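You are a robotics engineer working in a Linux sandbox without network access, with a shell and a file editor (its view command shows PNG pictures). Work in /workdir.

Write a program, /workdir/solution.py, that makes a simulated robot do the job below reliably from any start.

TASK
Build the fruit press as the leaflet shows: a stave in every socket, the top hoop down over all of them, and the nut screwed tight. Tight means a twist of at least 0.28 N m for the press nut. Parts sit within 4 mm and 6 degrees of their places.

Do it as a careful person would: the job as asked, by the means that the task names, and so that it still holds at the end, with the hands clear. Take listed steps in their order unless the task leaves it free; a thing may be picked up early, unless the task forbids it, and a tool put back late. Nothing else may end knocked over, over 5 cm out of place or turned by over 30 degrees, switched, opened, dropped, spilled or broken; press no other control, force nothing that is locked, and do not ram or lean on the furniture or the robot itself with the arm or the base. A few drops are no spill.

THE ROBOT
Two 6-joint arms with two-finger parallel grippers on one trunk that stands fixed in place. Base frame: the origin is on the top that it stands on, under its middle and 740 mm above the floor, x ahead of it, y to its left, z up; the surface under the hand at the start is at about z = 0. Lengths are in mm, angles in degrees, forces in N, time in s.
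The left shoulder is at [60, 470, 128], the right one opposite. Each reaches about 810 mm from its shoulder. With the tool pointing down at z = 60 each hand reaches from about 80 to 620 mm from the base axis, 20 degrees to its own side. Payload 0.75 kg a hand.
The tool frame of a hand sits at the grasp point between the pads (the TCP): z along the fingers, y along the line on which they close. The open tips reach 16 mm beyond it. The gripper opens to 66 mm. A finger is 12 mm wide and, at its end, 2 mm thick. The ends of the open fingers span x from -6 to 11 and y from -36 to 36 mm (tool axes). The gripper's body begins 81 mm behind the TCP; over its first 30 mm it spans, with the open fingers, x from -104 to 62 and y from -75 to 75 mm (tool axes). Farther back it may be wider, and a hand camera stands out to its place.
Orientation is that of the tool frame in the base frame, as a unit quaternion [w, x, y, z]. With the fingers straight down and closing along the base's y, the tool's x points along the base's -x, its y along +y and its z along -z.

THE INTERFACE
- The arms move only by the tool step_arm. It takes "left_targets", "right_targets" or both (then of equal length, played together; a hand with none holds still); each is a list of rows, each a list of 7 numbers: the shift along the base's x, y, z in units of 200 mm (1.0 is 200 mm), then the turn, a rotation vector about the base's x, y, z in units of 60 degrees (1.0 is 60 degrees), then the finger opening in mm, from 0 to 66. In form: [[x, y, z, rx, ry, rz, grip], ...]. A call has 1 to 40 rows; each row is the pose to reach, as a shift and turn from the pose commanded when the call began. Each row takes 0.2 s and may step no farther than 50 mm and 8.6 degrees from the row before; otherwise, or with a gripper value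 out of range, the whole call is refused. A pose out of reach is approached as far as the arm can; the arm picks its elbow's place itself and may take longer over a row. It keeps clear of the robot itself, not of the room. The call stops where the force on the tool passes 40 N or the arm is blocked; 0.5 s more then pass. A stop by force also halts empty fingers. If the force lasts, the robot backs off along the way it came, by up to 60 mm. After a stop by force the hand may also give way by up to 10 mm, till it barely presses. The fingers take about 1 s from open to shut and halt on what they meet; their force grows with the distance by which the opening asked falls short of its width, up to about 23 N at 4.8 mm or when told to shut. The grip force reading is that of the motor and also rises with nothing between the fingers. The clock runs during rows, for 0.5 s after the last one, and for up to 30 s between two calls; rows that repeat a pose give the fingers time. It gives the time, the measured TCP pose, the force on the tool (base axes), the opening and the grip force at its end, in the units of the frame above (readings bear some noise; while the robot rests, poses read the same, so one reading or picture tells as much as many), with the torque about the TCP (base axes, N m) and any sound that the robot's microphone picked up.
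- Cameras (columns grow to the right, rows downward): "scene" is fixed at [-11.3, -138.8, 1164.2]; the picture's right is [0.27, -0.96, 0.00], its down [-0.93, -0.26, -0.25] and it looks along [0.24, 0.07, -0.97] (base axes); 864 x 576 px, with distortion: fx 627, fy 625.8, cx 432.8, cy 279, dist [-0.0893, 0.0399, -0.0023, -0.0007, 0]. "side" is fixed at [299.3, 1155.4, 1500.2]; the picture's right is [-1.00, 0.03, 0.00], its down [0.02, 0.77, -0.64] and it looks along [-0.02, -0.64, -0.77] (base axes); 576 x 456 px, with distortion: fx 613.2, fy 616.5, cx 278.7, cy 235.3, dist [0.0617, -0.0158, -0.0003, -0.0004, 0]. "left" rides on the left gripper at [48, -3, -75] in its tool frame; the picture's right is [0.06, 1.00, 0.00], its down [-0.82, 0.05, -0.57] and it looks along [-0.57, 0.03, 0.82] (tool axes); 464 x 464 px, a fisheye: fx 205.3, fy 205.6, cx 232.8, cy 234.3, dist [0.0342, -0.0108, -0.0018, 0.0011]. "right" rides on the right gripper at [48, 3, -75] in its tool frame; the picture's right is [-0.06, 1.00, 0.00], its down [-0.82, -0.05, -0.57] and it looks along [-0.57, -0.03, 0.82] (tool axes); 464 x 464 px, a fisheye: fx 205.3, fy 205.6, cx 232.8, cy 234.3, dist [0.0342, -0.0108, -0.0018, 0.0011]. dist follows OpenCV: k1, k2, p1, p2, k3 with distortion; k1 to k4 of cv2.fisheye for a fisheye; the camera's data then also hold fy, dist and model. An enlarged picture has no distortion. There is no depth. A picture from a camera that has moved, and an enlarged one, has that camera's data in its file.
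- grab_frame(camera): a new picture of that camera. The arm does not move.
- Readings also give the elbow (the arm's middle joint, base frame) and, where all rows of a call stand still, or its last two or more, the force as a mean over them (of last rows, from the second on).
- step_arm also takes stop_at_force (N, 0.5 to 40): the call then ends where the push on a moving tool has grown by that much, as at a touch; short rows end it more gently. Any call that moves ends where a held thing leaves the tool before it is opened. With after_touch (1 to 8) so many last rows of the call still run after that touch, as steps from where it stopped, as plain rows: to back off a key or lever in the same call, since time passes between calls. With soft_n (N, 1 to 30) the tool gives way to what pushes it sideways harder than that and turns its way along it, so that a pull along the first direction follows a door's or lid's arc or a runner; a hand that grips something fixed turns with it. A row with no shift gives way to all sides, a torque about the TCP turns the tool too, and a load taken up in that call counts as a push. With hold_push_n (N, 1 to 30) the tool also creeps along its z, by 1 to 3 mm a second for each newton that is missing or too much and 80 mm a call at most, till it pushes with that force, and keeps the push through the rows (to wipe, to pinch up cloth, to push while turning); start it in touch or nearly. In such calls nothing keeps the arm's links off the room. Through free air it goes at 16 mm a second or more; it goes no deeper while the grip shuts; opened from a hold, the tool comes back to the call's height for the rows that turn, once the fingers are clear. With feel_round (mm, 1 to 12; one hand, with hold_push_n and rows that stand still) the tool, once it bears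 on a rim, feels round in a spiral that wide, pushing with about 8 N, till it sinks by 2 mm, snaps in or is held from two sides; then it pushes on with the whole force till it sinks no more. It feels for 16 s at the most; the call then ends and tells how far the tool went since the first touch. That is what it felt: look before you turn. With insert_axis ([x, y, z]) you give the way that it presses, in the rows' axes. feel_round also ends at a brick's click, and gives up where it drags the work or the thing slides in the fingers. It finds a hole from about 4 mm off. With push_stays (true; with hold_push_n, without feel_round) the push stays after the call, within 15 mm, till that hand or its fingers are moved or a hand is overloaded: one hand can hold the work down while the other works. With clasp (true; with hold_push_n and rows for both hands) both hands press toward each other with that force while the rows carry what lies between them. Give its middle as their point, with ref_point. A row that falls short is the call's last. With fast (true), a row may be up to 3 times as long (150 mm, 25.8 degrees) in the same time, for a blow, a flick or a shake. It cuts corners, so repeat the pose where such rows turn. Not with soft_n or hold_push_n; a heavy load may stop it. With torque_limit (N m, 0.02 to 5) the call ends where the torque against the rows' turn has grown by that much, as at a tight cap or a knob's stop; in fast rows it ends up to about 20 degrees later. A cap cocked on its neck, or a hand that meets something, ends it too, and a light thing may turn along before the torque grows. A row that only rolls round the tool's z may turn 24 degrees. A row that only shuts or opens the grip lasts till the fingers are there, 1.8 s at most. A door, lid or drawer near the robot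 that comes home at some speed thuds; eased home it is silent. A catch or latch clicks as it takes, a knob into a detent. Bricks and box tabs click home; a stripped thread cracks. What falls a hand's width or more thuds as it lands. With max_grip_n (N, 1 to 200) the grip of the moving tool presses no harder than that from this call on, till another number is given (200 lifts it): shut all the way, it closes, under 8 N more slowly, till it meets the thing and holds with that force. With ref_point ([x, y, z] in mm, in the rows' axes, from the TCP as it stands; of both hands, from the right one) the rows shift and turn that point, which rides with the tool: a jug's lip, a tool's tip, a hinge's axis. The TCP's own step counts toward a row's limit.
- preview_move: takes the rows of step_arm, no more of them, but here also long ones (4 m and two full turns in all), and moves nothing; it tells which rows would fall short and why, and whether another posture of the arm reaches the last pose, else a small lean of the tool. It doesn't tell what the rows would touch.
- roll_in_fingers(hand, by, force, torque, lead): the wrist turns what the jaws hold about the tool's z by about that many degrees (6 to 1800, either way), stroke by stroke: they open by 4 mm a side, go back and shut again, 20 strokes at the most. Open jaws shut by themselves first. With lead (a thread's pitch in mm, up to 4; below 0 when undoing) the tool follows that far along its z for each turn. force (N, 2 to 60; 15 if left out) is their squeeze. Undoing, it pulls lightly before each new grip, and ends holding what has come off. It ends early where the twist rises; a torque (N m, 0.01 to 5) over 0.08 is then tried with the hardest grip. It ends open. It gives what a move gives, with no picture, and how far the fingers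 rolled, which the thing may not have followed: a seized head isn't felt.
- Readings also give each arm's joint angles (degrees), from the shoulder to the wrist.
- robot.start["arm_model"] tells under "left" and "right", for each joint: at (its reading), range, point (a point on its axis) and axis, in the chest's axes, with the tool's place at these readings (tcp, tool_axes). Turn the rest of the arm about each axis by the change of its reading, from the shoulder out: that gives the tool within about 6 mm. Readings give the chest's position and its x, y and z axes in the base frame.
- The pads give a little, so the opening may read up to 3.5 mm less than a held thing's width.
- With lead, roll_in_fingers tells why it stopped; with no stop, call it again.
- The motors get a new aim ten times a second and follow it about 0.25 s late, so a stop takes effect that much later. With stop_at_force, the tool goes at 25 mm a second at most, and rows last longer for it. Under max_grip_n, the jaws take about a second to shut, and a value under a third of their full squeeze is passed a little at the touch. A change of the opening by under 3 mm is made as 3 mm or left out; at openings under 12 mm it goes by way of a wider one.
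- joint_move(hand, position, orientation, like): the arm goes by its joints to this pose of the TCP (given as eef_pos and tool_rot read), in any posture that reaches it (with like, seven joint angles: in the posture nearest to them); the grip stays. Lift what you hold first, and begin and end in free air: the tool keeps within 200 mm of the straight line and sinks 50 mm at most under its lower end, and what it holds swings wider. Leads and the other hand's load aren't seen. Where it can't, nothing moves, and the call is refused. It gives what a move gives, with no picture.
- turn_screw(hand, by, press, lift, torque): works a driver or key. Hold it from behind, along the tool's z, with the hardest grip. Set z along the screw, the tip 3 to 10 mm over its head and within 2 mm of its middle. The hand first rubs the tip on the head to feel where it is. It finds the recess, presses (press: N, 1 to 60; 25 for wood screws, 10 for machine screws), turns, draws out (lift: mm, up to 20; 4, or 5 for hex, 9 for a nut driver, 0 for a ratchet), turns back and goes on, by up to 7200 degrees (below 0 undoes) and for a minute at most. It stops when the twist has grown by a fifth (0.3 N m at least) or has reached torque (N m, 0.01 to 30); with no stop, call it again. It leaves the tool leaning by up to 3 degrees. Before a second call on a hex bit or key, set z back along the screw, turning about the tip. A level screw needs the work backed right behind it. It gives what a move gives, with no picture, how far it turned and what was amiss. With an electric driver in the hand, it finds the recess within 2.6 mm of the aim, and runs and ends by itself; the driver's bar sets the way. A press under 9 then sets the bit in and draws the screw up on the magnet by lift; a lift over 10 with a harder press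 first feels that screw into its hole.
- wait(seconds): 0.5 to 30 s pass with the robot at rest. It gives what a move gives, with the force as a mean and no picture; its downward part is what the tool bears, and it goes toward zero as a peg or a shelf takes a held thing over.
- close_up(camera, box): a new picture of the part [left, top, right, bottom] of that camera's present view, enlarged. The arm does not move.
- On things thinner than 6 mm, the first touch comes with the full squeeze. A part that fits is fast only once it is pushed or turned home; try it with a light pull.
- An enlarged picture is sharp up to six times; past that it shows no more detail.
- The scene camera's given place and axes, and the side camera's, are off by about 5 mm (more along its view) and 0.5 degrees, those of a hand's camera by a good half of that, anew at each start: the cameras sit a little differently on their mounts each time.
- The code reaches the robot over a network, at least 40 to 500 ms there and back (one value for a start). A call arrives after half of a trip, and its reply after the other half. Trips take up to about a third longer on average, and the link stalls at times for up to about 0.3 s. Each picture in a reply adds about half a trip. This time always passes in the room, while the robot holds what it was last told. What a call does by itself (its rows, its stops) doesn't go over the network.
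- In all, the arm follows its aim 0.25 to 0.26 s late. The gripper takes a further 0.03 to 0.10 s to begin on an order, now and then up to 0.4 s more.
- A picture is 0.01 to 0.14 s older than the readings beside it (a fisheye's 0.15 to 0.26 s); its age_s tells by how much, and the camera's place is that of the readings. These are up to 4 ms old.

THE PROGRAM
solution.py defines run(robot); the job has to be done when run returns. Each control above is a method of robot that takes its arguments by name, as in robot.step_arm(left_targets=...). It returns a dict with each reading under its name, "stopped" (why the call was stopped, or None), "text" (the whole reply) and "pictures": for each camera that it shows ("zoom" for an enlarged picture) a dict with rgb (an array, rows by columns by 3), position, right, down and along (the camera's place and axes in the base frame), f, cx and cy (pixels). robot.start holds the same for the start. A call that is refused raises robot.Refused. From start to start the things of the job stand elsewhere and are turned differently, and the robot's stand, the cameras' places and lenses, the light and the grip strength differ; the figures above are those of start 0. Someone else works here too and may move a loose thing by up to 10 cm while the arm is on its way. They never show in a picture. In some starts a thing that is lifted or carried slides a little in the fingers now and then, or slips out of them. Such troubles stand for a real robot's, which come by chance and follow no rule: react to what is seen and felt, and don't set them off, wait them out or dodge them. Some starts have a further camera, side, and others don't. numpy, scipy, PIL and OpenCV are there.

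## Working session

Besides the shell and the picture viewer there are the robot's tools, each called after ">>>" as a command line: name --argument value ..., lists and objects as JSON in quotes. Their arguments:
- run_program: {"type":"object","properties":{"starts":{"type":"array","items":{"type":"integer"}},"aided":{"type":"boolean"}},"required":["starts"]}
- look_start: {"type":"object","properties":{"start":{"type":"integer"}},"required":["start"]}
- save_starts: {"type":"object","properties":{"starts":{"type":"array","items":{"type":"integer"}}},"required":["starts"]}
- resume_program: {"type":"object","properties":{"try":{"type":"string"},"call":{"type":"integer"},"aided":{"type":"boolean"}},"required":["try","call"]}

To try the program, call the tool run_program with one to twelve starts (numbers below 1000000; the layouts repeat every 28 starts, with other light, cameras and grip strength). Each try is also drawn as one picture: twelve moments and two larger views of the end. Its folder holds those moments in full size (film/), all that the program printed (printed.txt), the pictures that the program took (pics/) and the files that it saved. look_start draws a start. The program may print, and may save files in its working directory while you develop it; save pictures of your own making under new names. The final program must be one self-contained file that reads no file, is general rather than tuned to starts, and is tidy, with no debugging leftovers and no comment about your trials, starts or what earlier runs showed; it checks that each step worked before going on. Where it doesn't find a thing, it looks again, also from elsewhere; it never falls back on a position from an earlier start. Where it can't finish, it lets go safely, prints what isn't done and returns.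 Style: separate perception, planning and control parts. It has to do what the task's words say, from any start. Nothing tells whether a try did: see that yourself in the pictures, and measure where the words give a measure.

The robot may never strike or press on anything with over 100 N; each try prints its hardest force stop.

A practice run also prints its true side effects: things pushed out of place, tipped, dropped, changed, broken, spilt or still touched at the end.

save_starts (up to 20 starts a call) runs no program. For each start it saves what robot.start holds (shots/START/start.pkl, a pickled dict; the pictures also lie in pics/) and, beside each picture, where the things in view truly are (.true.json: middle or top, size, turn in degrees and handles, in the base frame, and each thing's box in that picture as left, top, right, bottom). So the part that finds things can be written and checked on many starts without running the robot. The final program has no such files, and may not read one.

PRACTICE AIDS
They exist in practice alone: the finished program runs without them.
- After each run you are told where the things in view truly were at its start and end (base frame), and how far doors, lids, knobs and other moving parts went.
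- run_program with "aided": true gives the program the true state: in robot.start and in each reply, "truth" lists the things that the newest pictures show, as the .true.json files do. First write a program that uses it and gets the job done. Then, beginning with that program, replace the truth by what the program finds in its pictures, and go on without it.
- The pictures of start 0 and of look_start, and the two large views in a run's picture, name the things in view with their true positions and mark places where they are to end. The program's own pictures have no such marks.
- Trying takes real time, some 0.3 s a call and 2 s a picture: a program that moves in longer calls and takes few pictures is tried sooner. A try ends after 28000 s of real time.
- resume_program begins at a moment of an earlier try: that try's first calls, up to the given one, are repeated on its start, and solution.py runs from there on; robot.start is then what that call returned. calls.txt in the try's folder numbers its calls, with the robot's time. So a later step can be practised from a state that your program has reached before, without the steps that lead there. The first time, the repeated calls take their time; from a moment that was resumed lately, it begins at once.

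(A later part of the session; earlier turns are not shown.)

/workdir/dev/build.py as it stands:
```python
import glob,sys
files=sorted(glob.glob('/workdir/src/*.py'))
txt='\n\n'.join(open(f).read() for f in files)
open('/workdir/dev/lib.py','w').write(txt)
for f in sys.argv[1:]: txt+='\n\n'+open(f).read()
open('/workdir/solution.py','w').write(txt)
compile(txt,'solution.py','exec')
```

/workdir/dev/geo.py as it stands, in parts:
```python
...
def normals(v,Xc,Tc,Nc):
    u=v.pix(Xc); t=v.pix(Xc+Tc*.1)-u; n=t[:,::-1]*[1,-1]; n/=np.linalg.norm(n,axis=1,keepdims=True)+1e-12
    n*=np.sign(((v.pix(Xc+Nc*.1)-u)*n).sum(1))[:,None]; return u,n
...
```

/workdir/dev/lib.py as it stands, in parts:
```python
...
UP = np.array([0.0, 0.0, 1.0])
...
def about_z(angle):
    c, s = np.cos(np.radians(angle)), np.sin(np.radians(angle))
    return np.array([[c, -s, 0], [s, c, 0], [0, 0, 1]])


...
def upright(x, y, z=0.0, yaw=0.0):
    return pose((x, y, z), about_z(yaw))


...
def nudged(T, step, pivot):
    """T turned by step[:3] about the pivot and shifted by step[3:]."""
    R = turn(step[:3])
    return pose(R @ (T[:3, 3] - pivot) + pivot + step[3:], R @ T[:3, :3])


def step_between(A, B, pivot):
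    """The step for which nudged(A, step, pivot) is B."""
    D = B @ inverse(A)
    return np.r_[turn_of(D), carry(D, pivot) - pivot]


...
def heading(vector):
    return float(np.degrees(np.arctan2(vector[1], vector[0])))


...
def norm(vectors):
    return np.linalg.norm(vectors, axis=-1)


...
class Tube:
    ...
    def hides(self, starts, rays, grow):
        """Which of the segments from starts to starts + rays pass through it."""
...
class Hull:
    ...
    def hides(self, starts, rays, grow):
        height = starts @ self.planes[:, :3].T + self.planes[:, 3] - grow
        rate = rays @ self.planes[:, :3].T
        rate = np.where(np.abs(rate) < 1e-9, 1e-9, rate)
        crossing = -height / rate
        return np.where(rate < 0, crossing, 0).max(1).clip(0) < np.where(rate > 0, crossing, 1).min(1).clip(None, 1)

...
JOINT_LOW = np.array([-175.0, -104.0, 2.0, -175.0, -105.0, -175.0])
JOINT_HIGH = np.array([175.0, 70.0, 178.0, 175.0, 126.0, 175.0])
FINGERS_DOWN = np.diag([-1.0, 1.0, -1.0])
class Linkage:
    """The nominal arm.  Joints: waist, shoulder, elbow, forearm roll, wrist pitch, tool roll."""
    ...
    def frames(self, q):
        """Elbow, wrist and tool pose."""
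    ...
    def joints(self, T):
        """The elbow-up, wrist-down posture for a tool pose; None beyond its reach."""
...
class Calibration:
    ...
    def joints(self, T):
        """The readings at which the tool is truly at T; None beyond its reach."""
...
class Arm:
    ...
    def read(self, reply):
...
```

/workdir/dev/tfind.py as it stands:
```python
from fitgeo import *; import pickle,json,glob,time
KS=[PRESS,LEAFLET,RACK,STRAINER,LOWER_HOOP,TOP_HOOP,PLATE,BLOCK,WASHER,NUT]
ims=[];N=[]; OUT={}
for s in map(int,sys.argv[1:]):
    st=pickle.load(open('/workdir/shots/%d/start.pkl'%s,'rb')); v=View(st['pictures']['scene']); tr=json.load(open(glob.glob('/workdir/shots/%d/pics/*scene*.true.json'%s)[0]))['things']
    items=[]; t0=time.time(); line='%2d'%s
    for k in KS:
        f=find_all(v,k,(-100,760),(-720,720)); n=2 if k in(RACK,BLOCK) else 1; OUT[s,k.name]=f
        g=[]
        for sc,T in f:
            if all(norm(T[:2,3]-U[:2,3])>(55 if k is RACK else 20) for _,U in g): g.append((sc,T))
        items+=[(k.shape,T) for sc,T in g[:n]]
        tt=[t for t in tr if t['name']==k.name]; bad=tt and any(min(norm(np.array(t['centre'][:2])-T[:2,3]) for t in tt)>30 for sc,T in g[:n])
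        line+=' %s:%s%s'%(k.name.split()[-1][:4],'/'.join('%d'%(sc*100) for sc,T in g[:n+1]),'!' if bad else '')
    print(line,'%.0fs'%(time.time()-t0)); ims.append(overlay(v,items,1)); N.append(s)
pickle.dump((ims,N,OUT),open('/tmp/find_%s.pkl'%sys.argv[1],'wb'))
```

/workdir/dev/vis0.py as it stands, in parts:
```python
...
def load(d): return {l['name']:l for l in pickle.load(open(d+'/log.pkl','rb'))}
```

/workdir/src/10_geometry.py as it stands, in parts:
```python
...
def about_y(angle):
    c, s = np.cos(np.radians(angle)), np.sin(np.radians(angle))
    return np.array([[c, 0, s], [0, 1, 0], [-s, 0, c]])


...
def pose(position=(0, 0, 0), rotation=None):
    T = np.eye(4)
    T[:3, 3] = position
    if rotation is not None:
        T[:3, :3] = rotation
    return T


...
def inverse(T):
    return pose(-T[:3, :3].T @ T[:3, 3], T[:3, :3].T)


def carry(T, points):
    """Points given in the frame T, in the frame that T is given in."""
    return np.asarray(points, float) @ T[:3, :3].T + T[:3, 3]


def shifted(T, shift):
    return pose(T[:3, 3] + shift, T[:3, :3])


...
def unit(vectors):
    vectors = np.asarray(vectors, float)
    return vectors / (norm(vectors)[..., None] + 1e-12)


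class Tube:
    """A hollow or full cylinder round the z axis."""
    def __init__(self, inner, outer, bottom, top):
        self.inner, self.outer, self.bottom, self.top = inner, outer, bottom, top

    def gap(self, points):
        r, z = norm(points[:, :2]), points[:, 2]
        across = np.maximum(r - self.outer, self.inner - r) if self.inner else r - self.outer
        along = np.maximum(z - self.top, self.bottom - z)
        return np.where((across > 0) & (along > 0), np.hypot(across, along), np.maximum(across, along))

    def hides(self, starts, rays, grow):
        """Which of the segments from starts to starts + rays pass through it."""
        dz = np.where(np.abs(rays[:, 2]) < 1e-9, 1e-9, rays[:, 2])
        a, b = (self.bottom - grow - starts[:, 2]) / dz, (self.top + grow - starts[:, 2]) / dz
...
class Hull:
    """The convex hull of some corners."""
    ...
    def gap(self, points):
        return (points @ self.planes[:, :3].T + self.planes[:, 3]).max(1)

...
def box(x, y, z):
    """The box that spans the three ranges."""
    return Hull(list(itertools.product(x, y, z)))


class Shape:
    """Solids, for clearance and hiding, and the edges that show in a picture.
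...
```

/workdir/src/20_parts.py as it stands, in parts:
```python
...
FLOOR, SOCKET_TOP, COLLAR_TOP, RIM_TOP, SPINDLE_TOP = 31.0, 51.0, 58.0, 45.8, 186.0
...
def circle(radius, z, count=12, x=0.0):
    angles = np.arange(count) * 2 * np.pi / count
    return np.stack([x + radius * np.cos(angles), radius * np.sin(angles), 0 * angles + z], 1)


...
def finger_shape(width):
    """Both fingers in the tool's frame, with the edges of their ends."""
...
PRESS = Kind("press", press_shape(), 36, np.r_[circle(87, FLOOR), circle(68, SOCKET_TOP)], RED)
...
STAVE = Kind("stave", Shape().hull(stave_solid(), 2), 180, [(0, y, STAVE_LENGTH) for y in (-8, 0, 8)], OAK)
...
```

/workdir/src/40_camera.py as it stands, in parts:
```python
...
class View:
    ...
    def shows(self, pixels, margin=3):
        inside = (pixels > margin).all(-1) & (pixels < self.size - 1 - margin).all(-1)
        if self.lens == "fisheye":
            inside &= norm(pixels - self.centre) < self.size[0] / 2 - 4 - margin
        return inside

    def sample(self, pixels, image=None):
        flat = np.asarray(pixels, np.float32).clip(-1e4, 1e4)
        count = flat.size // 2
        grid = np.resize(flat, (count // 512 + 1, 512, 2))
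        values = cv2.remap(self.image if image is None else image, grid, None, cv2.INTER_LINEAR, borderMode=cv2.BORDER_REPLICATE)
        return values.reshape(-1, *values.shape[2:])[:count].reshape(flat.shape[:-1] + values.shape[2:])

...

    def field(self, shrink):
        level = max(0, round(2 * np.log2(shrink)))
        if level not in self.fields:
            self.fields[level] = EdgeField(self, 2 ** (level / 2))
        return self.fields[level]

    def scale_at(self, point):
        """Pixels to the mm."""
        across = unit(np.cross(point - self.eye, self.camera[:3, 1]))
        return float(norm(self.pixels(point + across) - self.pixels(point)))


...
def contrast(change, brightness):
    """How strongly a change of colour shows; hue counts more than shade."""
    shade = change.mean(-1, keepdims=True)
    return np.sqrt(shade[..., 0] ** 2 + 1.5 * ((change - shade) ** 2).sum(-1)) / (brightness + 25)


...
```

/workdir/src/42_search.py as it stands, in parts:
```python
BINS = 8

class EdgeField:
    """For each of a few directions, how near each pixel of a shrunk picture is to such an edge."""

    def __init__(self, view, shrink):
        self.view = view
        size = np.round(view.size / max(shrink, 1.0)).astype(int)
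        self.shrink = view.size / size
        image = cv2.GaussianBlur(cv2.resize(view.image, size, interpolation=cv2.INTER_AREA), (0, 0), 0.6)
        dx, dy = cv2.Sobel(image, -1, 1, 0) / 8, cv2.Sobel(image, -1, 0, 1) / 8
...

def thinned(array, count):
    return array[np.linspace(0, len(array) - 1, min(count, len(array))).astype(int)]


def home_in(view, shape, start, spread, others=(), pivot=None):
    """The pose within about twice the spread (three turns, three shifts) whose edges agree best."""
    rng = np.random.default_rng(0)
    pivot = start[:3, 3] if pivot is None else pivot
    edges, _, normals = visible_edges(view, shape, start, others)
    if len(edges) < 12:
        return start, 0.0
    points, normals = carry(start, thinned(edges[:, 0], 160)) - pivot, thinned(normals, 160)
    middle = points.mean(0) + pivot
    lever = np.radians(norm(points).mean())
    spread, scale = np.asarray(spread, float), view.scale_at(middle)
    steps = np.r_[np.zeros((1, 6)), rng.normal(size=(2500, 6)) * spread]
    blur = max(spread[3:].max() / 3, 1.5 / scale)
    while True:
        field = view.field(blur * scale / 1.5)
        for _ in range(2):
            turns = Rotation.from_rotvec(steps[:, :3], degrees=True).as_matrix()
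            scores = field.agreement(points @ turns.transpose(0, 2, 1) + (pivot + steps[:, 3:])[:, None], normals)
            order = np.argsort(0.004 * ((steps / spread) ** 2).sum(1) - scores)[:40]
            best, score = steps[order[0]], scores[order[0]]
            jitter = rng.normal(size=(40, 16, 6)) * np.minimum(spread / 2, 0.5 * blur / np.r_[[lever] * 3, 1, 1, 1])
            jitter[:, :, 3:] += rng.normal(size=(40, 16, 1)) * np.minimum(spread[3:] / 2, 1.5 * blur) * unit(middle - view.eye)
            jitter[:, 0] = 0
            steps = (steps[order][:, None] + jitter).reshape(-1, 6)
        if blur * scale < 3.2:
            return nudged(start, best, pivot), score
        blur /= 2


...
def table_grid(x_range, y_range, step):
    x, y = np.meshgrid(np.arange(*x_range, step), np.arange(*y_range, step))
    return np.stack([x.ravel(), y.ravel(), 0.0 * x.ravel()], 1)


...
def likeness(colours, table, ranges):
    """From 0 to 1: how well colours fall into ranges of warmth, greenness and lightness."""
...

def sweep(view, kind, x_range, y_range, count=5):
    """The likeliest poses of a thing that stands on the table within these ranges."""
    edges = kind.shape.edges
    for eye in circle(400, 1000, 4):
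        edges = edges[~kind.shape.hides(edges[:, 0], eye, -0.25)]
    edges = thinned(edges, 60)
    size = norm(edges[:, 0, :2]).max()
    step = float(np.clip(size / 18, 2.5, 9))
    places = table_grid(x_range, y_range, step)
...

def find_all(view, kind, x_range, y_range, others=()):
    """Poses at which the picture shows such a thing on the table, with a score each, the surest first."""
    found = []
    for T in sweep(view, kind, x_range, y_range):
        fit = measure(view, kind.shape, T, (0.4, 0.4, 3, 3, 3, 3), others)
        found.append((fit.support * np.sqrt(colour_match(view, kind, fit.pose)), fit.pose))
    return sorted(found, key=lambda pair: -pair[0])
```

```bash
cd /workdir && python3 - <<'EOF'
s=open('src/42_search.py').read()
a=s.index("class EdgeField:"); b=s.index("def thinned")
s=s[:a]+'''def edge_fields(image):
    """For each of a few directions of an edge's normal, how near each pixel is to such an edge."""
    image = cv2.GaussianBlur(image, (0, 0), 0.6)
    dx, dy = cv2.Sobel(image, -1, 1, 0) / 8, cv2.Sobel(image, -1, 0, 1) / 8
    brightness = cv2.blur(image.mean(2), (7, 7))
    ways = [(float(np.cos(a)), float(np.sin(a))) for a in np.arange(BINS) * np.pi / BINS]
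    strengths = [contrast(dx * x + dy * y, brightness) for x, y in ways]
    strongest = np.max(strengths, axis=0)
    fields = []
    for (x, y), strength in zip(np.round(ways).astype(int), strengths):
        across = np.zeros((3, 3), np.uint8)
        across[1, 1] = across[1 + y, 1 + x] = across[1 - y, 1 - x] = 1
        crest = (strength >= cv2.dilate(strength, across)) & (strength > 0.94 * strongest)
        marks = (np.clip((strength - 0.012) / 0.06, 0, 1) * crest).astype(np.float32)
        fields.append(cv2.GaussianBlur(cv2.dilate(marks, np.ones((3, 3))), (0, 0), 0.9))
    return np.array(fields)


def direction_bins(normals):
    return np.round(np.arctan2(normals[..., 1], normals[..., 0]) / np.pi * BINS).astype(int) % BINS


def agreement(view, shrink, points, normals):
    """Mean nearness to an edge of the shrunk picture, for each row of points."""
    level = max(0, round(2 * np.log2(shrink)))
    size = np.round(view.size / 2 ** (level / 2)).astype(int)
    if level not in view.fields:
        view.fields[level] = edge_fields(cv2.resize(view.image, size, interpolation=cv2.INTER_AREA))
    pixels = view.pixels(points)
    x, y = np.moveaxis(((pixels + 0.5) * size / view.size).astype(int).clip(0, size - 1), -1, 0)
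    return np.where(view.shows(pixels, 0), view.fields[level][direction_bins(normals), y, x], 0.25).mean(-1)


'''+s[b:]
s=s.replace('''        field = view.field(blur * scale / 1.5)
''','')
s=s.replace('''            scores = field.agreement(points @ turns.transpose(0, 2, 1) + (pivot + steps[:, 3:])[:, None], normals)''','''            moved = points @ turns.transpose(0, 2, 1) + (pivot + steps[:, 3:])[:, None]
            scores = agreement(view, blur * scale / 1.5, moved, normals)''')
s=s.replace('''    return np.stack([x.ravel(), y.ravel(), 0.0 * x.ravel()], 1)''','''    return np.stack([x, y, 0.0 * x], -1)''')
a=s.index("def sweep("); b=s.index("def find_all")
s=s[:a]+'''def sweep(view, kind, x_range, y_range, count=4):
    """The likeliest poses of a thing that stands on the table within these ranges.

    The picture is laid flat at the heights of the thing's upper edges and faces,
    where trying every place is a matter of shifting it.
    """
    edges = kind.shape.edges[np.abs(kind.shape.edges[:, 1, 2]) < 0.1]
    for eye in circle(400, 1000, 4):
        edges = edges[~kind.shape.hides(edges[:, 0], eye, -0.25)]
    edges = thinned(edges, 80)
    size = norm(edges[:, 0, :2]).max()
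    step = float(np.clip(size / 25, 2.0, 8))
    rim = int(size / step) + 2
    grid = table_grid(*[(low - rim * step, high + rim * step) for low, high in (x_range, y_range)], step)
    rows, columns = np.array(grid.shape[:2]) - 2 * rim
    smooth = cv2.GaussianBlur(view.image, (0, 0), 0.35 * step * view.scale_at(grid.mean((0, 1))))

    @functools.cache
    def flat(level):
        pixels = view.pixels(grid + UP * 10 * level)
        return view.sample(pixels, smooth), view.shows(pixels)

    @functools.cache
    def fields(level):
        return np.where(flat(level)[1], edge_fields(flat(level)[0]), np.float32(0.25))

    @functools.cache
    def colour(level):
        return np.where(flat(level)[1], likeness(flat(level)[0], view.table, kind.colour), 0.3).astype(np.float32)

    def gathered(points, layer):
        total = np.zeros((rows, columns), np.float32)
        for i, (x, y, level) in enumerate(np.round(points / (step, step, 10)).astype(int)):
            total += layer(i, level)[rim + y:rim + y + rows, rim + x:rim + x + columns]
        return total / len(points)

    best, yaws = np.zeros((2, rows, columns), np.float32)
    for yaw in np.arange(0, kind.period or 1, np.degrees(2.5 * step / size)):
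        R = about_z(yaw)
        bins = direction_bins(np.cross(edges[:, 1] @ R.T, UP))
        scores = (gathered(edges[:, 0] @ R.T, lambda i, level: fields(level)[bins[i]])
                  * np.sqrt(gathered(kind.faces @ R.T, lambda i, level: colour(level))))
        yaws[scores > best] = yaw
        best = np.maximum(best, scores)
    peaks = []
    for _ in range(count):
        row, column = np.unravel_index(best.argmax(), best.shape)
        if best[row, column] > 0.12:
            peaks.append(upright(*grid[rim + row, rim + column], yaws[row, column]))
        cv2.circle(best, (int(column), int(row)), rim // 2, 0, -1)
    return peaks


'''+s[b:]
open('src/42_search.py','w').write(s)
s=open('src/40_camera.py').read()
a=s.index("    def field(self"); b=s.index("    def scale_at")
s=s[:a]+s[b:]
open('src/40_camera.py','w').write(s)
EOF
python3 dev/build.py; cd dev; export OMP_NUM_THREADS=1 OPENBLAS_NUM_THREADS=1; (timeout 500 python3 tfind.py $(seq 0 13) > /tmp/a.txt 2>&1 &  timeout 500 python3 tfind.py $(seq 14 27) > /tmp/b.txt 2>&1; wait); cat /tmp/a.txt /tmp/b.txt
```

```text
 0 pres:97/25 leaf:87/78 rack:91/90/38 disc:96/73 hoop:76/58 hoop:82/71 plat:98/41 bloc:92/87/66 wash:97/33 nut:95/66 6s
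 1 pres:90/25 leaf:98/49 rack:91/90/61 disc:95/66 hoop:86/73 hoop:81/66 plat:83/35 bloc:94/94/73 wash:95/53 nut:90/69 6s
 2 pres:90/24 leaf:93/66 rack:91/90/59 disc:97/73 hoop:73/60 hoop:92/69 plat:94/36 bloc:93/91/80 wash:100/45 nut:97/53 6s
 3 pres:97/23 leaf:80/77 rack:91/91/27 disc:95/73 hoop:65/55 hoop:86/60 plat:94/42 bloc:100/83/72 wash:76/44 nut:94/65 6s
 4 pres:93/21 leaf:56/29 rack:88/83/20 disc:93/64 hoop:67/48 hoop:87/73 plat:93/30 bloc:98/91/66 wash:99/46 nut:94/68 7s
 5 pres:32/15 leaf:90/42 rack:89/65/64 disc:98/71 hoop:67/49 hoop:77/46 plat:94/30 bloc:93/90/72 wash:96/63 nut:88/67 7s
 6 pres:87/32 leaf:80/53 rack:94/94/53 disc:91/80 hoop:92/71 hoop:100/72 plat:98/34 bloc:98/85/79! wash:99/47 nut:97/79 6s
 7 pres:94/25 leaf:69/58 rack:91/50/49 disc:98/73 hoop:57/53! hoop:85/64 plat:91/31 bloc:100/99/89 wash:86/48 nut:97/75 8s
 8 pres:87/22 leaf:83/49 rack:95/93/33 disc:94/72 hoop:75/48 hoop:83/70 plat:94/42 bloc:100/100/69 wash:98/50 nut:87/77 7s
 9 pres:42/17 leaf:92/74 rack:93/92/57 disc:79/74 hoop:66/64! hoop:88/39 plat:93/44 bloc:98/88/87! wash:98/43 nut:96/76 6s
10 pres:87/25 leaf:94/75 rack:92/85/42 disc:97/64 hoop:74/56 hoop:80/61 plat:45/42! bloc:93/78/63 wash:97/49 nut:94/72 6s
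11 pres:85/23 leaf:83/63 rack:83/81/39 disc:98/60 hoop:81/52 hoop:83/56 plat:90/39 bloc:86/76/54 wash:95/51 nut:93/67 7s
12 pres:88/24 leaf:58/50 rack:94/94/48 disc:96/67 hoop:78/69 hoop:61/59! plat:96/40 bloc:96/88/65 wash:98/58 nut:96/69 6s
13 pres:92/20 leaf:84/53 rack:90/63/42 disc:93/47 hoop:62/43 hoop:81/58 plat:95/33 bloc:91/87/56 wash:98/42 nut:94/52 7s
14 pres:95/29 leaf:96/60 rack:93/91/42 disc:93/74 hoop:83/54 hoop:74/70 plat:98/30 bloc:96/95/80 wash:100/47 nut:95/68 6s
15 pres:84/22 leaf:65/59 rack:91/84/27 disc:93/61 hoop:69/51 hoop:70/57 plat:82/37 bloc:89/75/55! wash:95/45 nut:90/53 6s
16 pres:91/25 leaf:89/48 rack:62/59/50 disc:97/57 hoop:60/57! hoop:91/69 plat:90/43 bloc:100/95/72 wash:97/53 nut:92/71 6s
17 pres:92/23 leaf:63/47 rack:94/90/54 disc:95/62 hoop:64/46 hoop:63/44! plat:64/39 bloc:94/94/62 wash:93/45 nut:92/65 6s
18 pres:93/26 leaf:97/51 rack:90/87/55 disc:93/64 hoop:76/70 hoop:87/67 plat:93/34 bloc:91/82/80 wash:100/51 nut:94/75 7s
19 pres:95/22 leaf:97/96 rack:90/90/42 disc:95/73 hoop:70/53 hoop:83/63 plat:92/44 bloc:92/83/82! wash:97/44 nut:95/56 7s
20 pres:94/21 leaf:65/63 rack:91/85/36 disc:90/66 hoop:74/72 hoop:88/62 plat:93/40 bloc:91/86/65 wash:97/48 nut:94/65 7s
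21 pres:90/21 leaf:65/38 rack:87/82/52 disc:95/63 hoop:48/47 hoop:85/57 plat:89/31 bloc:100/91/50 wash:100/45 nut:93/62 7s
22 pres:95/23 leaf:96/66 rack:89/89/41 disc:94/69 hoop:61/52 hoop:80/63 plat:99/37 bloc:93/89/61 wash:94/29 nut:94/63 6s
23 pres:89/20 leaf:84/40 rack:94/90/36 disc:94/63 hoop:53/50 hoop:65/50! plat:37/35! bloc:91/89/84 wash:94/44 nut:93/64 6s
24 pres:91/22 leaf:99/76 rack:91/89/34 disc:97/71 hoop:72/56! hoop:84/61 plat:91/42 bloc:100/98/65 wash:92/44 nut:82/73 6s
25 pres:98/23 leaf:92/78 rack:94/93/46 disc:94/72 hoop:75/54 hoop:88/60 plat:96/42 bloc:96/86/76 wash:49/40 nut:95/55 7s
26 pres:93/19 leaf:60/55 rack:89/89/23 disc:93/67 hoop:73/48 hoop:91/59 plat:87/34 bloc:96/87/67 wash:98/39 nut:96/64 6s
27 pres:94/28 leaf:83/43 rack:94/83/46 disc:95/64 hoop:70/64! hoop:85/75 plat:87/32 bloc:100/99/73 wash:100/48 nut:97/71 7s
```

```bash
cd /workdir && cat > src/50_planning.py <<'EOF'
# =============================================================================
# Planning: what stands where, and which grasps and ways are free
# =============================================================================

def skin(solid, spacing):
    """Points spread over a solid's surface."""
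    if isinstance(solid, Tube):
        levels = np.linspace(solid.bottom, solid.top, int((solid.top - solid.bottom) / spacing) + 2)
        return np.concatenate([circle(radius, z, int(6.3 * radius / spacing) + 6)
                               for radius in (solid.inner, solid.outer) if radius for z in levels])
    points = []
    for triangle in solid.corners[ConvexHull(solid.corners).simplices]:
        n = int(norm(triangle - np.roll(triangle, 1, 0)).max() / spacing) + 1
        points.append(np.array([(i, j, n - i - j) for i in range(n + 1) for j in range(n + 1 - i)]) / n @ triangle)
    points = np.concatenate(points)
    return points[np.unique(np.round(points / (0.6 * spacing)), axis=0, return_index=True)[1]]


HAND_BODY = Shape(box((-17, 17), (-76, 76), (-99, -76)), box((-34, 36), (-26, 26), (-135, -85)),
                  box((-22, 22), (-26, 26), (-215, -135)), box((25, 67), (-11, 11), (-92, -69)),
                  Hull([(x, y, z) for y in (-23, 23) for x, z in ((-53, -114), (-98, -92), (-109, -115), (-65, -137), (-34, -125))]))
BODY_SKIN = np.concatenate([skin(solid, 11) for solid in HAND_BODY.solids])
FINGER_SKIN = np.concatenate([skin(solid, 4.5) for solid in finger_shape(1).solids])


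def hand_skin(opening):
    return np.r_[FINGER_SKIN + np.outer(np.sign(FINGER_SKIN[:, 1]), (0, (opening - 1) / 2, 0)), BODY_SKIN]


def limb(a, b, radius):
    """A rod from a to b, as a (shape, pose) pair."""
    z = unit(b - a)
    x = unit(np.cross(z, (0.31, 0.9, 0.3)))
    return Shape(Tube(0, radius, -0.6 * radius, norm(b - a) + 0.6 * radius)), pose(a, np.stack([x, np.cross(z, x), z], 1))


def arm_solids(linkage, q):
    elbow, wrist, tool = linkage.frames(q)
    return [limb(linkage.shoulder, elbow, 55), limb(elbow, wrist, 50), (HAND_BODY, tool), (finger_shape(66), tool)]


def fixtures(shoulders):
    """The table, the camera mast and the feet of the arms."""
    mast = Shape(Tube(0, 49, 0, 55), Hull([(x - 0.2 * z, y, z) for x in (-30, 30) for y in (-27, 27) for z in (0, 700)]))
    foot = Shape(Tube(0, 110, 0, 20), Tube(0, 70, 0, 140), box((-210, 0), (-55, 55), (0, 75)))
    return [(mast, np.eye(4))] + [(foot, upright(*shoulder[:2])) for shoulder in shoulders]


def clearance(points, obstacles):
    """How far the points stay from the table and from the (shape, pose) pairs, up to 40 mm."""
    least = min(40.0, points[:, 2].min())
    for shape, T in obstacles:
        middle, radius = shape.bounds
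        near = points[norm(points - carry(T, middle)) < radius + max(least, 0)]
        if len(near):
            least = min(least, shape.gap(carry(inverse(T), near)).min())
    return least


def joint_room(linkage, q):
    """How many degrees a posture stays from the joints' ends, the stretched elbow and the straight wrist."""
    if q is None:
        return -1.0
    _, wrist, tool = linkage.frames(q)
    forearm = unit(linkage.frames(q)[0] - wrist) @ tool[:3, :3]
    block_to_forearm = np.degrees(np.arccos(forearm @ unit((-100, 0, 100))))
    return min((q - JOINT_LOW).min(), (JOINT_HIGH - q).min(), q[2] - 28, q[4] - 12, 110 - abs(q[3]), block_to_forearm - 25)


def grasp(point, across, tilt):
    """The tool's pose in a part's frame.

    The pads meet at the point and close along the direction across.  With a
    positive tilt the hand leans back to its camera's side.
    """
    R = about_z(across - 90) @ about_y(-tilt) @ FINGERS_DOWN
    return pose(np.asarray(point, float) - R @ PAD, R)


PAD = np.array([3.4, 0.0, 11.0])
EOF
python3 - <<'EOF'
s=open('/workdir/src/10_geometry.py').read()
s=s.replace('''    def gap(self, points):
        return np.min([solid.gap(points) for solid in self.solids], axis=0)''','''    def gap(self, points):
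        return np.min([solid.gap(points) for solid in self.solids], axis=0)

    @functools.cached_property
    def bounds(self):
        """Middle and radius of a ball round the solids."""
        corners = np.concatenate([solid.corners for solid in self.solids])
        middle = (corners.min(0) + corners.max(0)) / 2
        return middle, norm(corners - middle).max()''')
s=s.replace('''        self.inner, self.outer, self.bottom, self.top = inner, outer, bottom, top
''','''        self.inner, self.outer, self.bottom, self.top = inner, outer, bottom, top
        self.corners = np.array([(x * outer, y * outer, z) for x, y in ((1, 0), (0, 1), (-1, 0), (0, -1)) for z in (bottom, top)])
''')
open('/workdir/src/10_geometry.py','w').write(s)
EOF
python3 dev/build.py; cd dev; cat > reach.py <<'EOF'
from fitgeo import *; import pickle,json,glob
OUT={**pickle.load(open('/tmp/find_0.pkl','rb'))[2],**pickle.load(open('/tmp/find_14.pkl','rb'))[2]}
LK={'L':Linkage([60,470,128]),'R':Linkage([60,-470,128])}
TILTS=[-40,-30,-20,-10,0,10,20,30,40,50]; H=hand_skin(18); print(len(H))
def ok(lk,T,tilt,obs,lift):
    for flip in(0,180):
        G=T@grasp((0,0,99),flip,tilt)
        if min(joint_room(lk,lk.joints(shifted(G,UP*z))) for z in(0,lift))>3 and clearance(carry(G,H),obs)>2: return True
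    return False
for s in range(28):
    tr=json.load(open(glob.glob('/workdir/shots/%d/pics/*scene*.true.json'%s)[0]))['things']
    P=OUT[s,'press'][0][1]; P=upright(*P[:2,3]); ST=[upright(*t['centre'][:2],6,t['yaw']) for t in tr if t['name']=='oak stave']
    SO=[P@upright(0,0,FLOOR,36*k)@upright(58,0) for k in range(10)]
    line='%2d (%d,%4d)'%(s,*P[:2,3]); F={}
    for h,lk in LK.items():
        F[h,'so']=[{t for t in TILTS if ok(lk,T,t,[(PRESS.shape,P)]+[(STAVE.shape,U) for U in SO if U is not T],45)} for T in SO]
        F[h,'st']=[{t for t in TILTS if ok(lk,T,t,[(PRESS.shape,P)]+[(STAVE.shape,U) for U in ST if U is not T]+fixtures([]),40)} for T in ST]
        f=lambda S:' '.join('.' if not x else str(min(x,key=lambda t:abs(t)+(t<0))//10) for x in S)
        line+='  %s so[%s] st[%s]'%(h,f(F[h,'so']),f(F[h,'st']))
    print(line)
EOF
python3 reach.py
```

```text
3841
 0 (312,  24)  L so[1 0 0 0 0 0 0 1 . 2] st[0 0 0 0 0 0 0 0 0 0]  R so[2 . . 3 1 0 0 0 0 1] st[4 5 . . . . . . . .]
 1 (310,  23)  L so[1 0 0 0 0 0 0 1 . 2] st[0 0 0 0 0 0 0 0 0 0]  R so[2 . . 3 1 0 0 0 0 1] st[1 2 3 5 . . . . . .]
 2 (323, -20)  L so[2 1 0 0 0 0 1 3 . .] st[0 0 0 0 0 0 0 0 0 0]  R so[1 3 . 1 0 0 0 0 0 0] st[2 3 -3 4 5 . . . . .]
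 3 (272, -27)  L so[1 0 0 0 0 0 1 -2 . -3] st[0 0 0 0 0 0 0 0 0 0]  R so[0 1 -2 0 0 0 0 0 0 0] st[2 2 2 2 3 . . . . .]
 4 (330, -13)  L so[2 1 0 0 0 0 1 3 . .] st[0 0 0 0 0 0 0 0 0 0]  R so[1 . . 2 0 0 0 0 0 0] st[-3 4 4 5 . . . . . .]
 5 (318,-123)  L so[. 3 3 . 3 3 . . . .] st[0 0 0 0 0 0 0 0 0 0]  R so[0 0 0 0 0 0 0 0 0 0] st[0 0 0 0 0 2 2 3 3 3]
 6 (319,  85)  L so[0 0 0 0 0 0 0 0 0 0] st[0 0 0 0 0 0 0 0 0 0]  R so[-3 . . . 3 2 2 -3 2 2] st[5 5 . . . . . . . .]
 7 (313, -22)  L so[2 1 0 0 0 0 1 3 . .] st[0 0 0 0 0 0 0 0 0 0]  R so[1 -2 . 1 0 0 0 0 0 0] st[0 1 2 3 4 . . . . .]
 8 (247, -79)  L so[2 1 0 0 0 1 2 . . .] st[0 0 0 0 0 0 0 0 0 0]  R so[0 0 0 0 0 0 0 0 0 0] st[1 2 2 -2 3 3 -3 4 4 5]
 9 (320,-137)  L so[. 3 -3 . . 3 . . . .] st[0 0 0 0 0 0 0 0 0 0]  R so[0 0 0 0 0 0 0 0 0 0] st[0 0 0 0 0 3 4 5 . .]
10 (305, -72)  L so[3 2 1 0 1 -1 -2 . . .] st[0 0 0 3 . 0 0 0 0 0]  R so[0 0 0 0 0 0 0 0 0 0] st[3 3 3 4 4 5 . . . .]
11 (329, -11)  L so[2 1 0 0 0 0 1 -2 . .] st[0 0 0 0 0 0 0 0 0 0]  R so[1 . . 2 0 0 0 0 0 0] st[4 4 . . . . . . . .]
12 (311, -18)  L so[2 1 0 0 0 0 1 3 . .] st[0 0 0 0 0 0 0 0 0 0]  R so[1 3 . 1 0 0 0 0 0 0] st[3 4 5 . . . . . . .]
13 (307,  87)  L so[0 0 0 0 0 0 0 0 0 0] st[0 0 0 0 0 0 0 0 0 0]  R so[3 . . . 3 2 -1 3 -1 2] st[. . . . . . . . . .]
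14 (322,  29)  L so[1 0 0 0 0 0 0 1 . -2] st[0 0 0 0 0 0 0 0 0 0]  R so[2 . . 3 -1 0 0 0 0 1] st[4 4 . . . . . . . .]
15 (318, -56)  L so[3 2 1 0 0 1 2 . . .] st[0 0 0 0 0 0 0 0 0 0]  R so[0 1 1 0 0 0 0 0 0 0] st[1 1 2 3 4 3 3 4 4 .]
16 (309, 149)  L so[0 0 0 0 0 0 0 0 0 0] st[0 0 0 0 0 0 0 0 0 0]  R so[. . . . . -3 . . . -3] st[. . . . . . . . . .]
17 (261, -78)  L so[-2 1 0 0 0 1 2 . . .] st[0 0 0 0 0 0 0 0 0 0]  R so[0 0 0 0 0 0 0 0 0 0] st[0 0 0 1 -2 4 4 4 4 4]
18 (316,  32)  L so[0 0 0 0 0 0 0 1 . 2] st[0 0 0 0 0 0 0 0 0 0]  R so[2 . . 3 -1 0 0 0 0 1] st[5 5 . . . . . . . .]
19 (265,  42)  L so[0 0 0 0 0 0 0 0 0 0] st[0 0 0 0 0 0 0 0 0 0]  R so[2 . . 3 1 0 0 0 0 0] st[4 4 4 4 5 . . . . .]
20 (310, -16)  L so[2 1 0 0 0 0 1 -2 . .] st[0 0 0 0 0 0 0 0 0 0]  R so[1 3 . 1 0 0 0 0 0 0] st[3 3 4 -4 . -4 5 5 . .]
21 (322,  29)  L so[1 0 0 0 0 0 0 1 . -2] st[0 0 0 0 0 0 0 0 0 0]  R so[2 . . 3 -1 0 0 0 0 1] st[-4 5 5 . . . . . . .]
22 (310,  39)  L so[0 0 0 0 0 0 0 0 3 -1] st[0 0 0 0 0 0 0 0 0 0]  R so[2 . . 3 2 1 0 0 0 1] st[4 . -4 5 . . . . . .]
23 (319, -74)  L so[3 2 1 2 1 2 -2 . . .] st[0 0 0 0 0 0 0 0 0 0]  R so[0 0 0 0 0 0 0 0 0 0] st[0 1 1 2 2 4 4 5 . .]
24 (310, 135)  L so[0 0 0 0 0 0 0 0 0 0] st[0 0 0 0 0 0 0 0 0 0]  R so[. . . . . 3 . . 3 3] st[. . . . . . . . . .]
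25 (316,  32)  L so[0 0 0 0 0 0 0 1 . 2] st[0 0 0 0 0 0 0 0 0 0]  R so[2 . . 3 -1 0 0 0 0 1] st[4 5 . . . . . . . .]
26 (311, -78)  L so[3 2 1 2 1 2 3 . . .] st[0 0 0 0 0 0 0 0 0 0]  R so[0 0 0 0 0 0 0 0 0 0] st[1 1 1 1 1 -3 4 -4 5 .]
27 (307,  35)  L so[0 0 0 0 0 0 0 0 3 -1] st[0 0 0 0 0 0 0 0 0 0]  R so[2 . . 3 -1 0 0 0 0 1] st[5 . . . . . . . . .]
```

```bash
cd /workdir && cat > src/30_kinematics.py <<'EOF'
# =============================================================================
# Kinematics
# =============================================================================

UPPER_ARM = np.array([60.0, 0.0, 300.0])
FOREARM = 300.0
WRIST_TO_TCP = 199.7
JOINT_LOW = np.array([-175.0, -104.0, 2.0, -175.0, -105.0, -175.0])
JOINT_HIGH = np.array([175.0, 70.0, 178.0, 175.0, 126.0, 175.0])
FINGERS_DOWN = np.diag([-1.0, 1.0, -1.0])


def loads(q):
    """How hard the arm's weight pulls on each joint, as a share of the most."""
    upper, fore = np.sin(np.radians([q[1] + 11.3, q[1] + q[2]]))
    hand = (about_y(q[1] + q[2]) @ about_z(q[3]) @ about_y(q[4]))[:, 2]
    return np.array([0, 0.55 * upper + 0.4 * fore + 0.12 * hand[0], fore + 0.3 * hand[0], -fore * hand[1], hand[0], 0])


class Linkage:
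    """The nominal arm.  Joints: waist, shoulder, elbow, forearm roll, wrist pitch, tool roll."""

    def __init__(self, shoulder):
        self.shoulder = np.asarray(shoulder, float)

    def frames(self, q):
        """Elbow, wrist and tool pose."""
        R = about_z(q[0]) @ about_y(q[1])
        elbow = self.shoulder + R @ UPPER_ARM
        R = R @ about_y(q[2])
        wrist = elbow + R[:, 2] * FOREARM
        R = R @ about_z(q[3]) @ about_y(q[4]) @ about_z(q[5])
        return elbow, wrist, pose(wrist + R[:, 2] * WRIST_TO_TCP, R)

    def tool(self, q):
        return self.frames(q)[2]

    def joints(self, T):
        """The elbow-up, wrist-down posture for a tool pose; None beyond its reach."""
        wrist = T[:3, 3] - T[:3, 2] * WRIST_TO_TCP - self.shoulder
        upper, kink = norm(UPPER_ARM), np.arctan2(UPPER_ARM[0], UPPER_ARM[2])
        cosine = (wrist @ wrist - upper ** 2 - FOREARM ** 2) / (2 * upper * FOREARM)
        if abs(cosine) > 1:
            return None
        bend = np.arccos(cosine)
        lean = (np.arctan2(norm(wrist[:2]), wrist[2])
                - np.arctan2(FOREARM * np.sin(bend), upper + FOREARM * np.cos(bend)))
        arm = [heading(wrist), np.degrees(lean - kink), np.degrees(bend + kink)]
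        M = (about_z(arm[0]) @ about_y(arm[1] + arm[2])).T @ T[:3, :3]
        return np.array(arm + [heading(M[:, 2]), np.degrees(np.arccos(np.clip(M[2, 2], -1, 1))),
                               heading([-M[2, 0], M[2, 1]])])

    def room(self, q):
        """How many degrees a posture stays from the joints' ends, a straight elbow or wrist, and the forearm."""
        if q is None:
            return -1.0
        forearm = (about_y(q[4]) @ about_z(q[5]))[2] * -1
        block_to_forearm = np.degrees(np.arccos(forearm @ unit((-1, 0, 1))))
        return min((q - JOINT_LOW).min(), (JOINT_HIGH - q).min(), q[2] - 28, q[4] - 12, 110 - abs(q[3]), block_to_forearm - 25)

    def jacobian(self, q, point=None):
        """Step of the tool (turn, then shift of the point) for a degree of each joint."""
        T = self.tool(q)
        point = T[:3, 3] if point is None else point
        return np.stack([step_between(T, self.tool(q + d * 0.01), point) * 100 for d in np.eye(6)], 1)

    def rows_between(self, start, goal):
        """Evenly spaced postures up to the goal, near enough to each other to be rows."""
        for count in itertools.count(1):
            postures = np.linspace(start, goal, count + 1)
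            tools = [self.tool(q) for q in postures]
            steps = np.array([step_between(A, B, A[:3, 3]) for A, B in zip(tools, tools[1:])])
            rolls_only = np.abs(goal - start)[:5].max() < 1e-6
            if norm(steps[:, :3]).max() < (23 if rolls_only else 8.4) and norm(steps[:, 3:]).max() < 48:
                return postures[1:]


class Calibration:
    """Where the tool and its camera truly are for given joint readings.

    The unknowns are the joints' offsets, their sag under the arm's weight, the
    camera's seat on the gripper and the shoulder's place in the room.  They are
    fitted to what the camera has seen of the press.  What is left over at the
    latest sighting is kept as a local correction.
    """

    SPREAD = np.r_[[2.0] * 6, [0.7] * 4, [0.4] * 3, [0.4] * 3, [0.5] * 3, [10.0, 10.0, 3.0]]
    USUAL = np.r_[[0.0] * 6, 0.0, 1.0, 0.0, 0.0, [0.0] * 12]
    SCATTER = np.diag([0.12] * 3 + [0.4] * 3) ** 2

    def __init__(self, linkage, mount):
        self.linkage, self.seat = linkage, mount
        self.values = self.USUAL.copy()
        self.sightings = []
        self.local = np.eye(4)

    def mount(self, values=None):
        values = self.values if values is None else values
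        return nudged(self.seat, values[10:16], np.array([0, 0, 16]))

    def modelled(self, q, values=None):
        values = self.values if values is None else values
        bent = q + values[:6] + np.r_[0, values[6:10], 0] * loads(q)
        return nudged(self.linkage.tool(bent), values[16:], self.linkage.shoulder)

    def tool(self, q):
        return self.local @ self.modelled(q)

    def joints(self, T):
        """The readings at which the tool is truly at T; None beyond its reach."""
        q = self.linkage.joints(shifted(T, 0.04 * (self.linkage.shoulder - T[:3, 3])))
        for _ in range(3):
            if q is not None:
                q = self.linkage.joints(self.linkage.tool(q) @ inverse(self.tool(q)) @ T)
        return q

    def add_sighting(self, q, camera, information, pivot):
        """The camera's pose was measured, with this information on a step about the pivot."""
        covariance = np.linalg.inv(information + 1e-4 * np.eye(6)) + self.SCATTER
        self.sightings.append((q, camera, np.linalg.cholesky(np.linalg.inv(covariance)).T, pivot))
        self.sightings = self.sightings[:6] + self.sightings[6:][-14:]

        def misfit(values):
            mount = self.mount(values)
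            errors = [root @ step_between(seen, self.modelled(q, values) @ mount, pivot)
                      for q, seen, root, pivot in self.sightings]
            return np.concatenate([(values - self.USUAL) / self.SPREAD] + [e / (1 + e @ e / 30) ** 0.25 for e in errors])

        self.values = least_squares(misfit, self.values, x_scale=self.SPREAD, max_nfev=8).x
        self.local = camera @ inverse(self.modelled(q) @ self.mount())
EOF
python3 - <<'EOF'
s=open('/workdir/src/50_planning.py').read()
a=s.index("def joint_room"); b=s.index("def grasp(")
s=s[:a]+s[b:]
open('/workdir/src/50_planning.py','w').write(s)
EOF
python3 dev/build.py; cd dev; python3 - <<'EOF'
from fitgeo import *; import pickle,time
D=pickle.load(open('/workdir/runs/009_start0/servo.pkl','rb'))
R=[(b[3],b[3]-b[2],np.sign(b[3]-a[3]),np.abs(b[3]-a[3])) for a,b in zip(D,D[1:]) if b[0] in('big','mid')]
q,e,s,m=[np.array(x) for x in zip(*R)]; H=np.array([loads(x) for x in q])
for j in range(6):
    g=H[:,j]; k=m[:,j]>.5; A=np.stack([g*0+1,g,-s[:,j],-s[:,j]*np.abs(g)],1); x=np.linalg.lstsq(A[k],e[k,j],rcond=None)[0]; print(j,x,(e[:,j]-A@x)[k].std(),g.min(),g.max())
L=pickle.load(open('/workdir/runs/006_start0/log.pkl','rb')); print(len(L),L[0].keys(),[l['name'] for l in L]); print({k:v for k,v in L[3]['pic'].items() if k!='rgb'}); print({k:(v if k!='pic' else 0) for k,v in L[3].items()})
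EOF
```

```text
0 [-0.03  0.    0.14  0.  ] 0.19076401222383235 0.0 0.0
1 [-0.02  2.07  0.46  1.13] 0.23855032604535034 0.17761884608883854 0.8234070327221459
2 [ 0.07  0.15  1.47 -0.96] 0.4217768590331907 0.9926049409071619 1.1798975155573386
3 [0.03 0.6  0.1  0.19] 0.16871721619946586 -0.2892920405557809 0.26525052995768583
4 [ 0.1   0.36  0.29 -0.21] 0.29333416012846225 -0.02254654528672054 0.5999956845399697
5 [0.01 0.   0.24 0.  ] 0.23581763065591183 0.0 0.0
34 dict_keys(['name', 'cam', 'pic', 'read', 'arms']) ['scene', 'base_scene', 'l0', 'l1', 'l2', 'l3', 'l4', 'l5', 'l6', 'l7', 'l8', 'l9', 'l10', 'l11', 'l12', 'l13', 'l14', 'l15', 'r0', 'r1', 'r2', 'r3', 'r4', 'r5', 'r6', 'r7', 'r8', 'r9', 'r10', 'r11', 'r12', 'r13', 'r14', 'r15']
{'position': array([230.3,  75.7, 343.2]), 'right': array([ 0.98, -0.12,  0.14]), 'down': array([-0.18, -0.68,  0.71]), 'along': array([ 0.01, -0.72, -0.69]), 'f': 205.3, 'cx': 232.8, 'cy': 234.3, 'fy': 205.6, 'dist': array([ 0.03, -0.01, -0.  ,  0.  ]), 'model': 'fisheye', 'age_s': 0.243}
{'name': 'l1', 'cam': 'left', 'pic': 0, 'read': {'stopped': None, 'taken': ''}, 'arms': {'left': (array([232.1,  14.8, 278.4]), array([[ 0.2 ,  0.97,  0.11],
       [ 0.96, -0.18, -0.2 ],
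       [-0.17,  0.15, -0.97]]), array([-70.2,  18.7,  55.8,   2.2,  92.6,  31.1]), array([230.9 ,  13.87, 279.05]), array([[ 0.2 ,  0.97,  0.12],
       [ 0.97, -0.17, -0.2 ],
       [-0.17,  0.16, -0.97]]), 66.1), 'right': (array([ 326.4, -470.3,  304.4]), array([[-1.  ,  0.  ,  0.09],
       [ 0.  ,  1.  ,  0.  ],
       [-0.09,  0.  , -1.  ]]), array([ -0.1, -19.2,  95.3,   0.1,  98.8,  -0.1]), array([ 330., -470.,  300.]), array([[-1.  ,  0.  ,  0.09],
       [ 0.  ,  1.  ,  0.  ],
       [-0.09,  0.  , -1.  ]]), 66.1)}}
```

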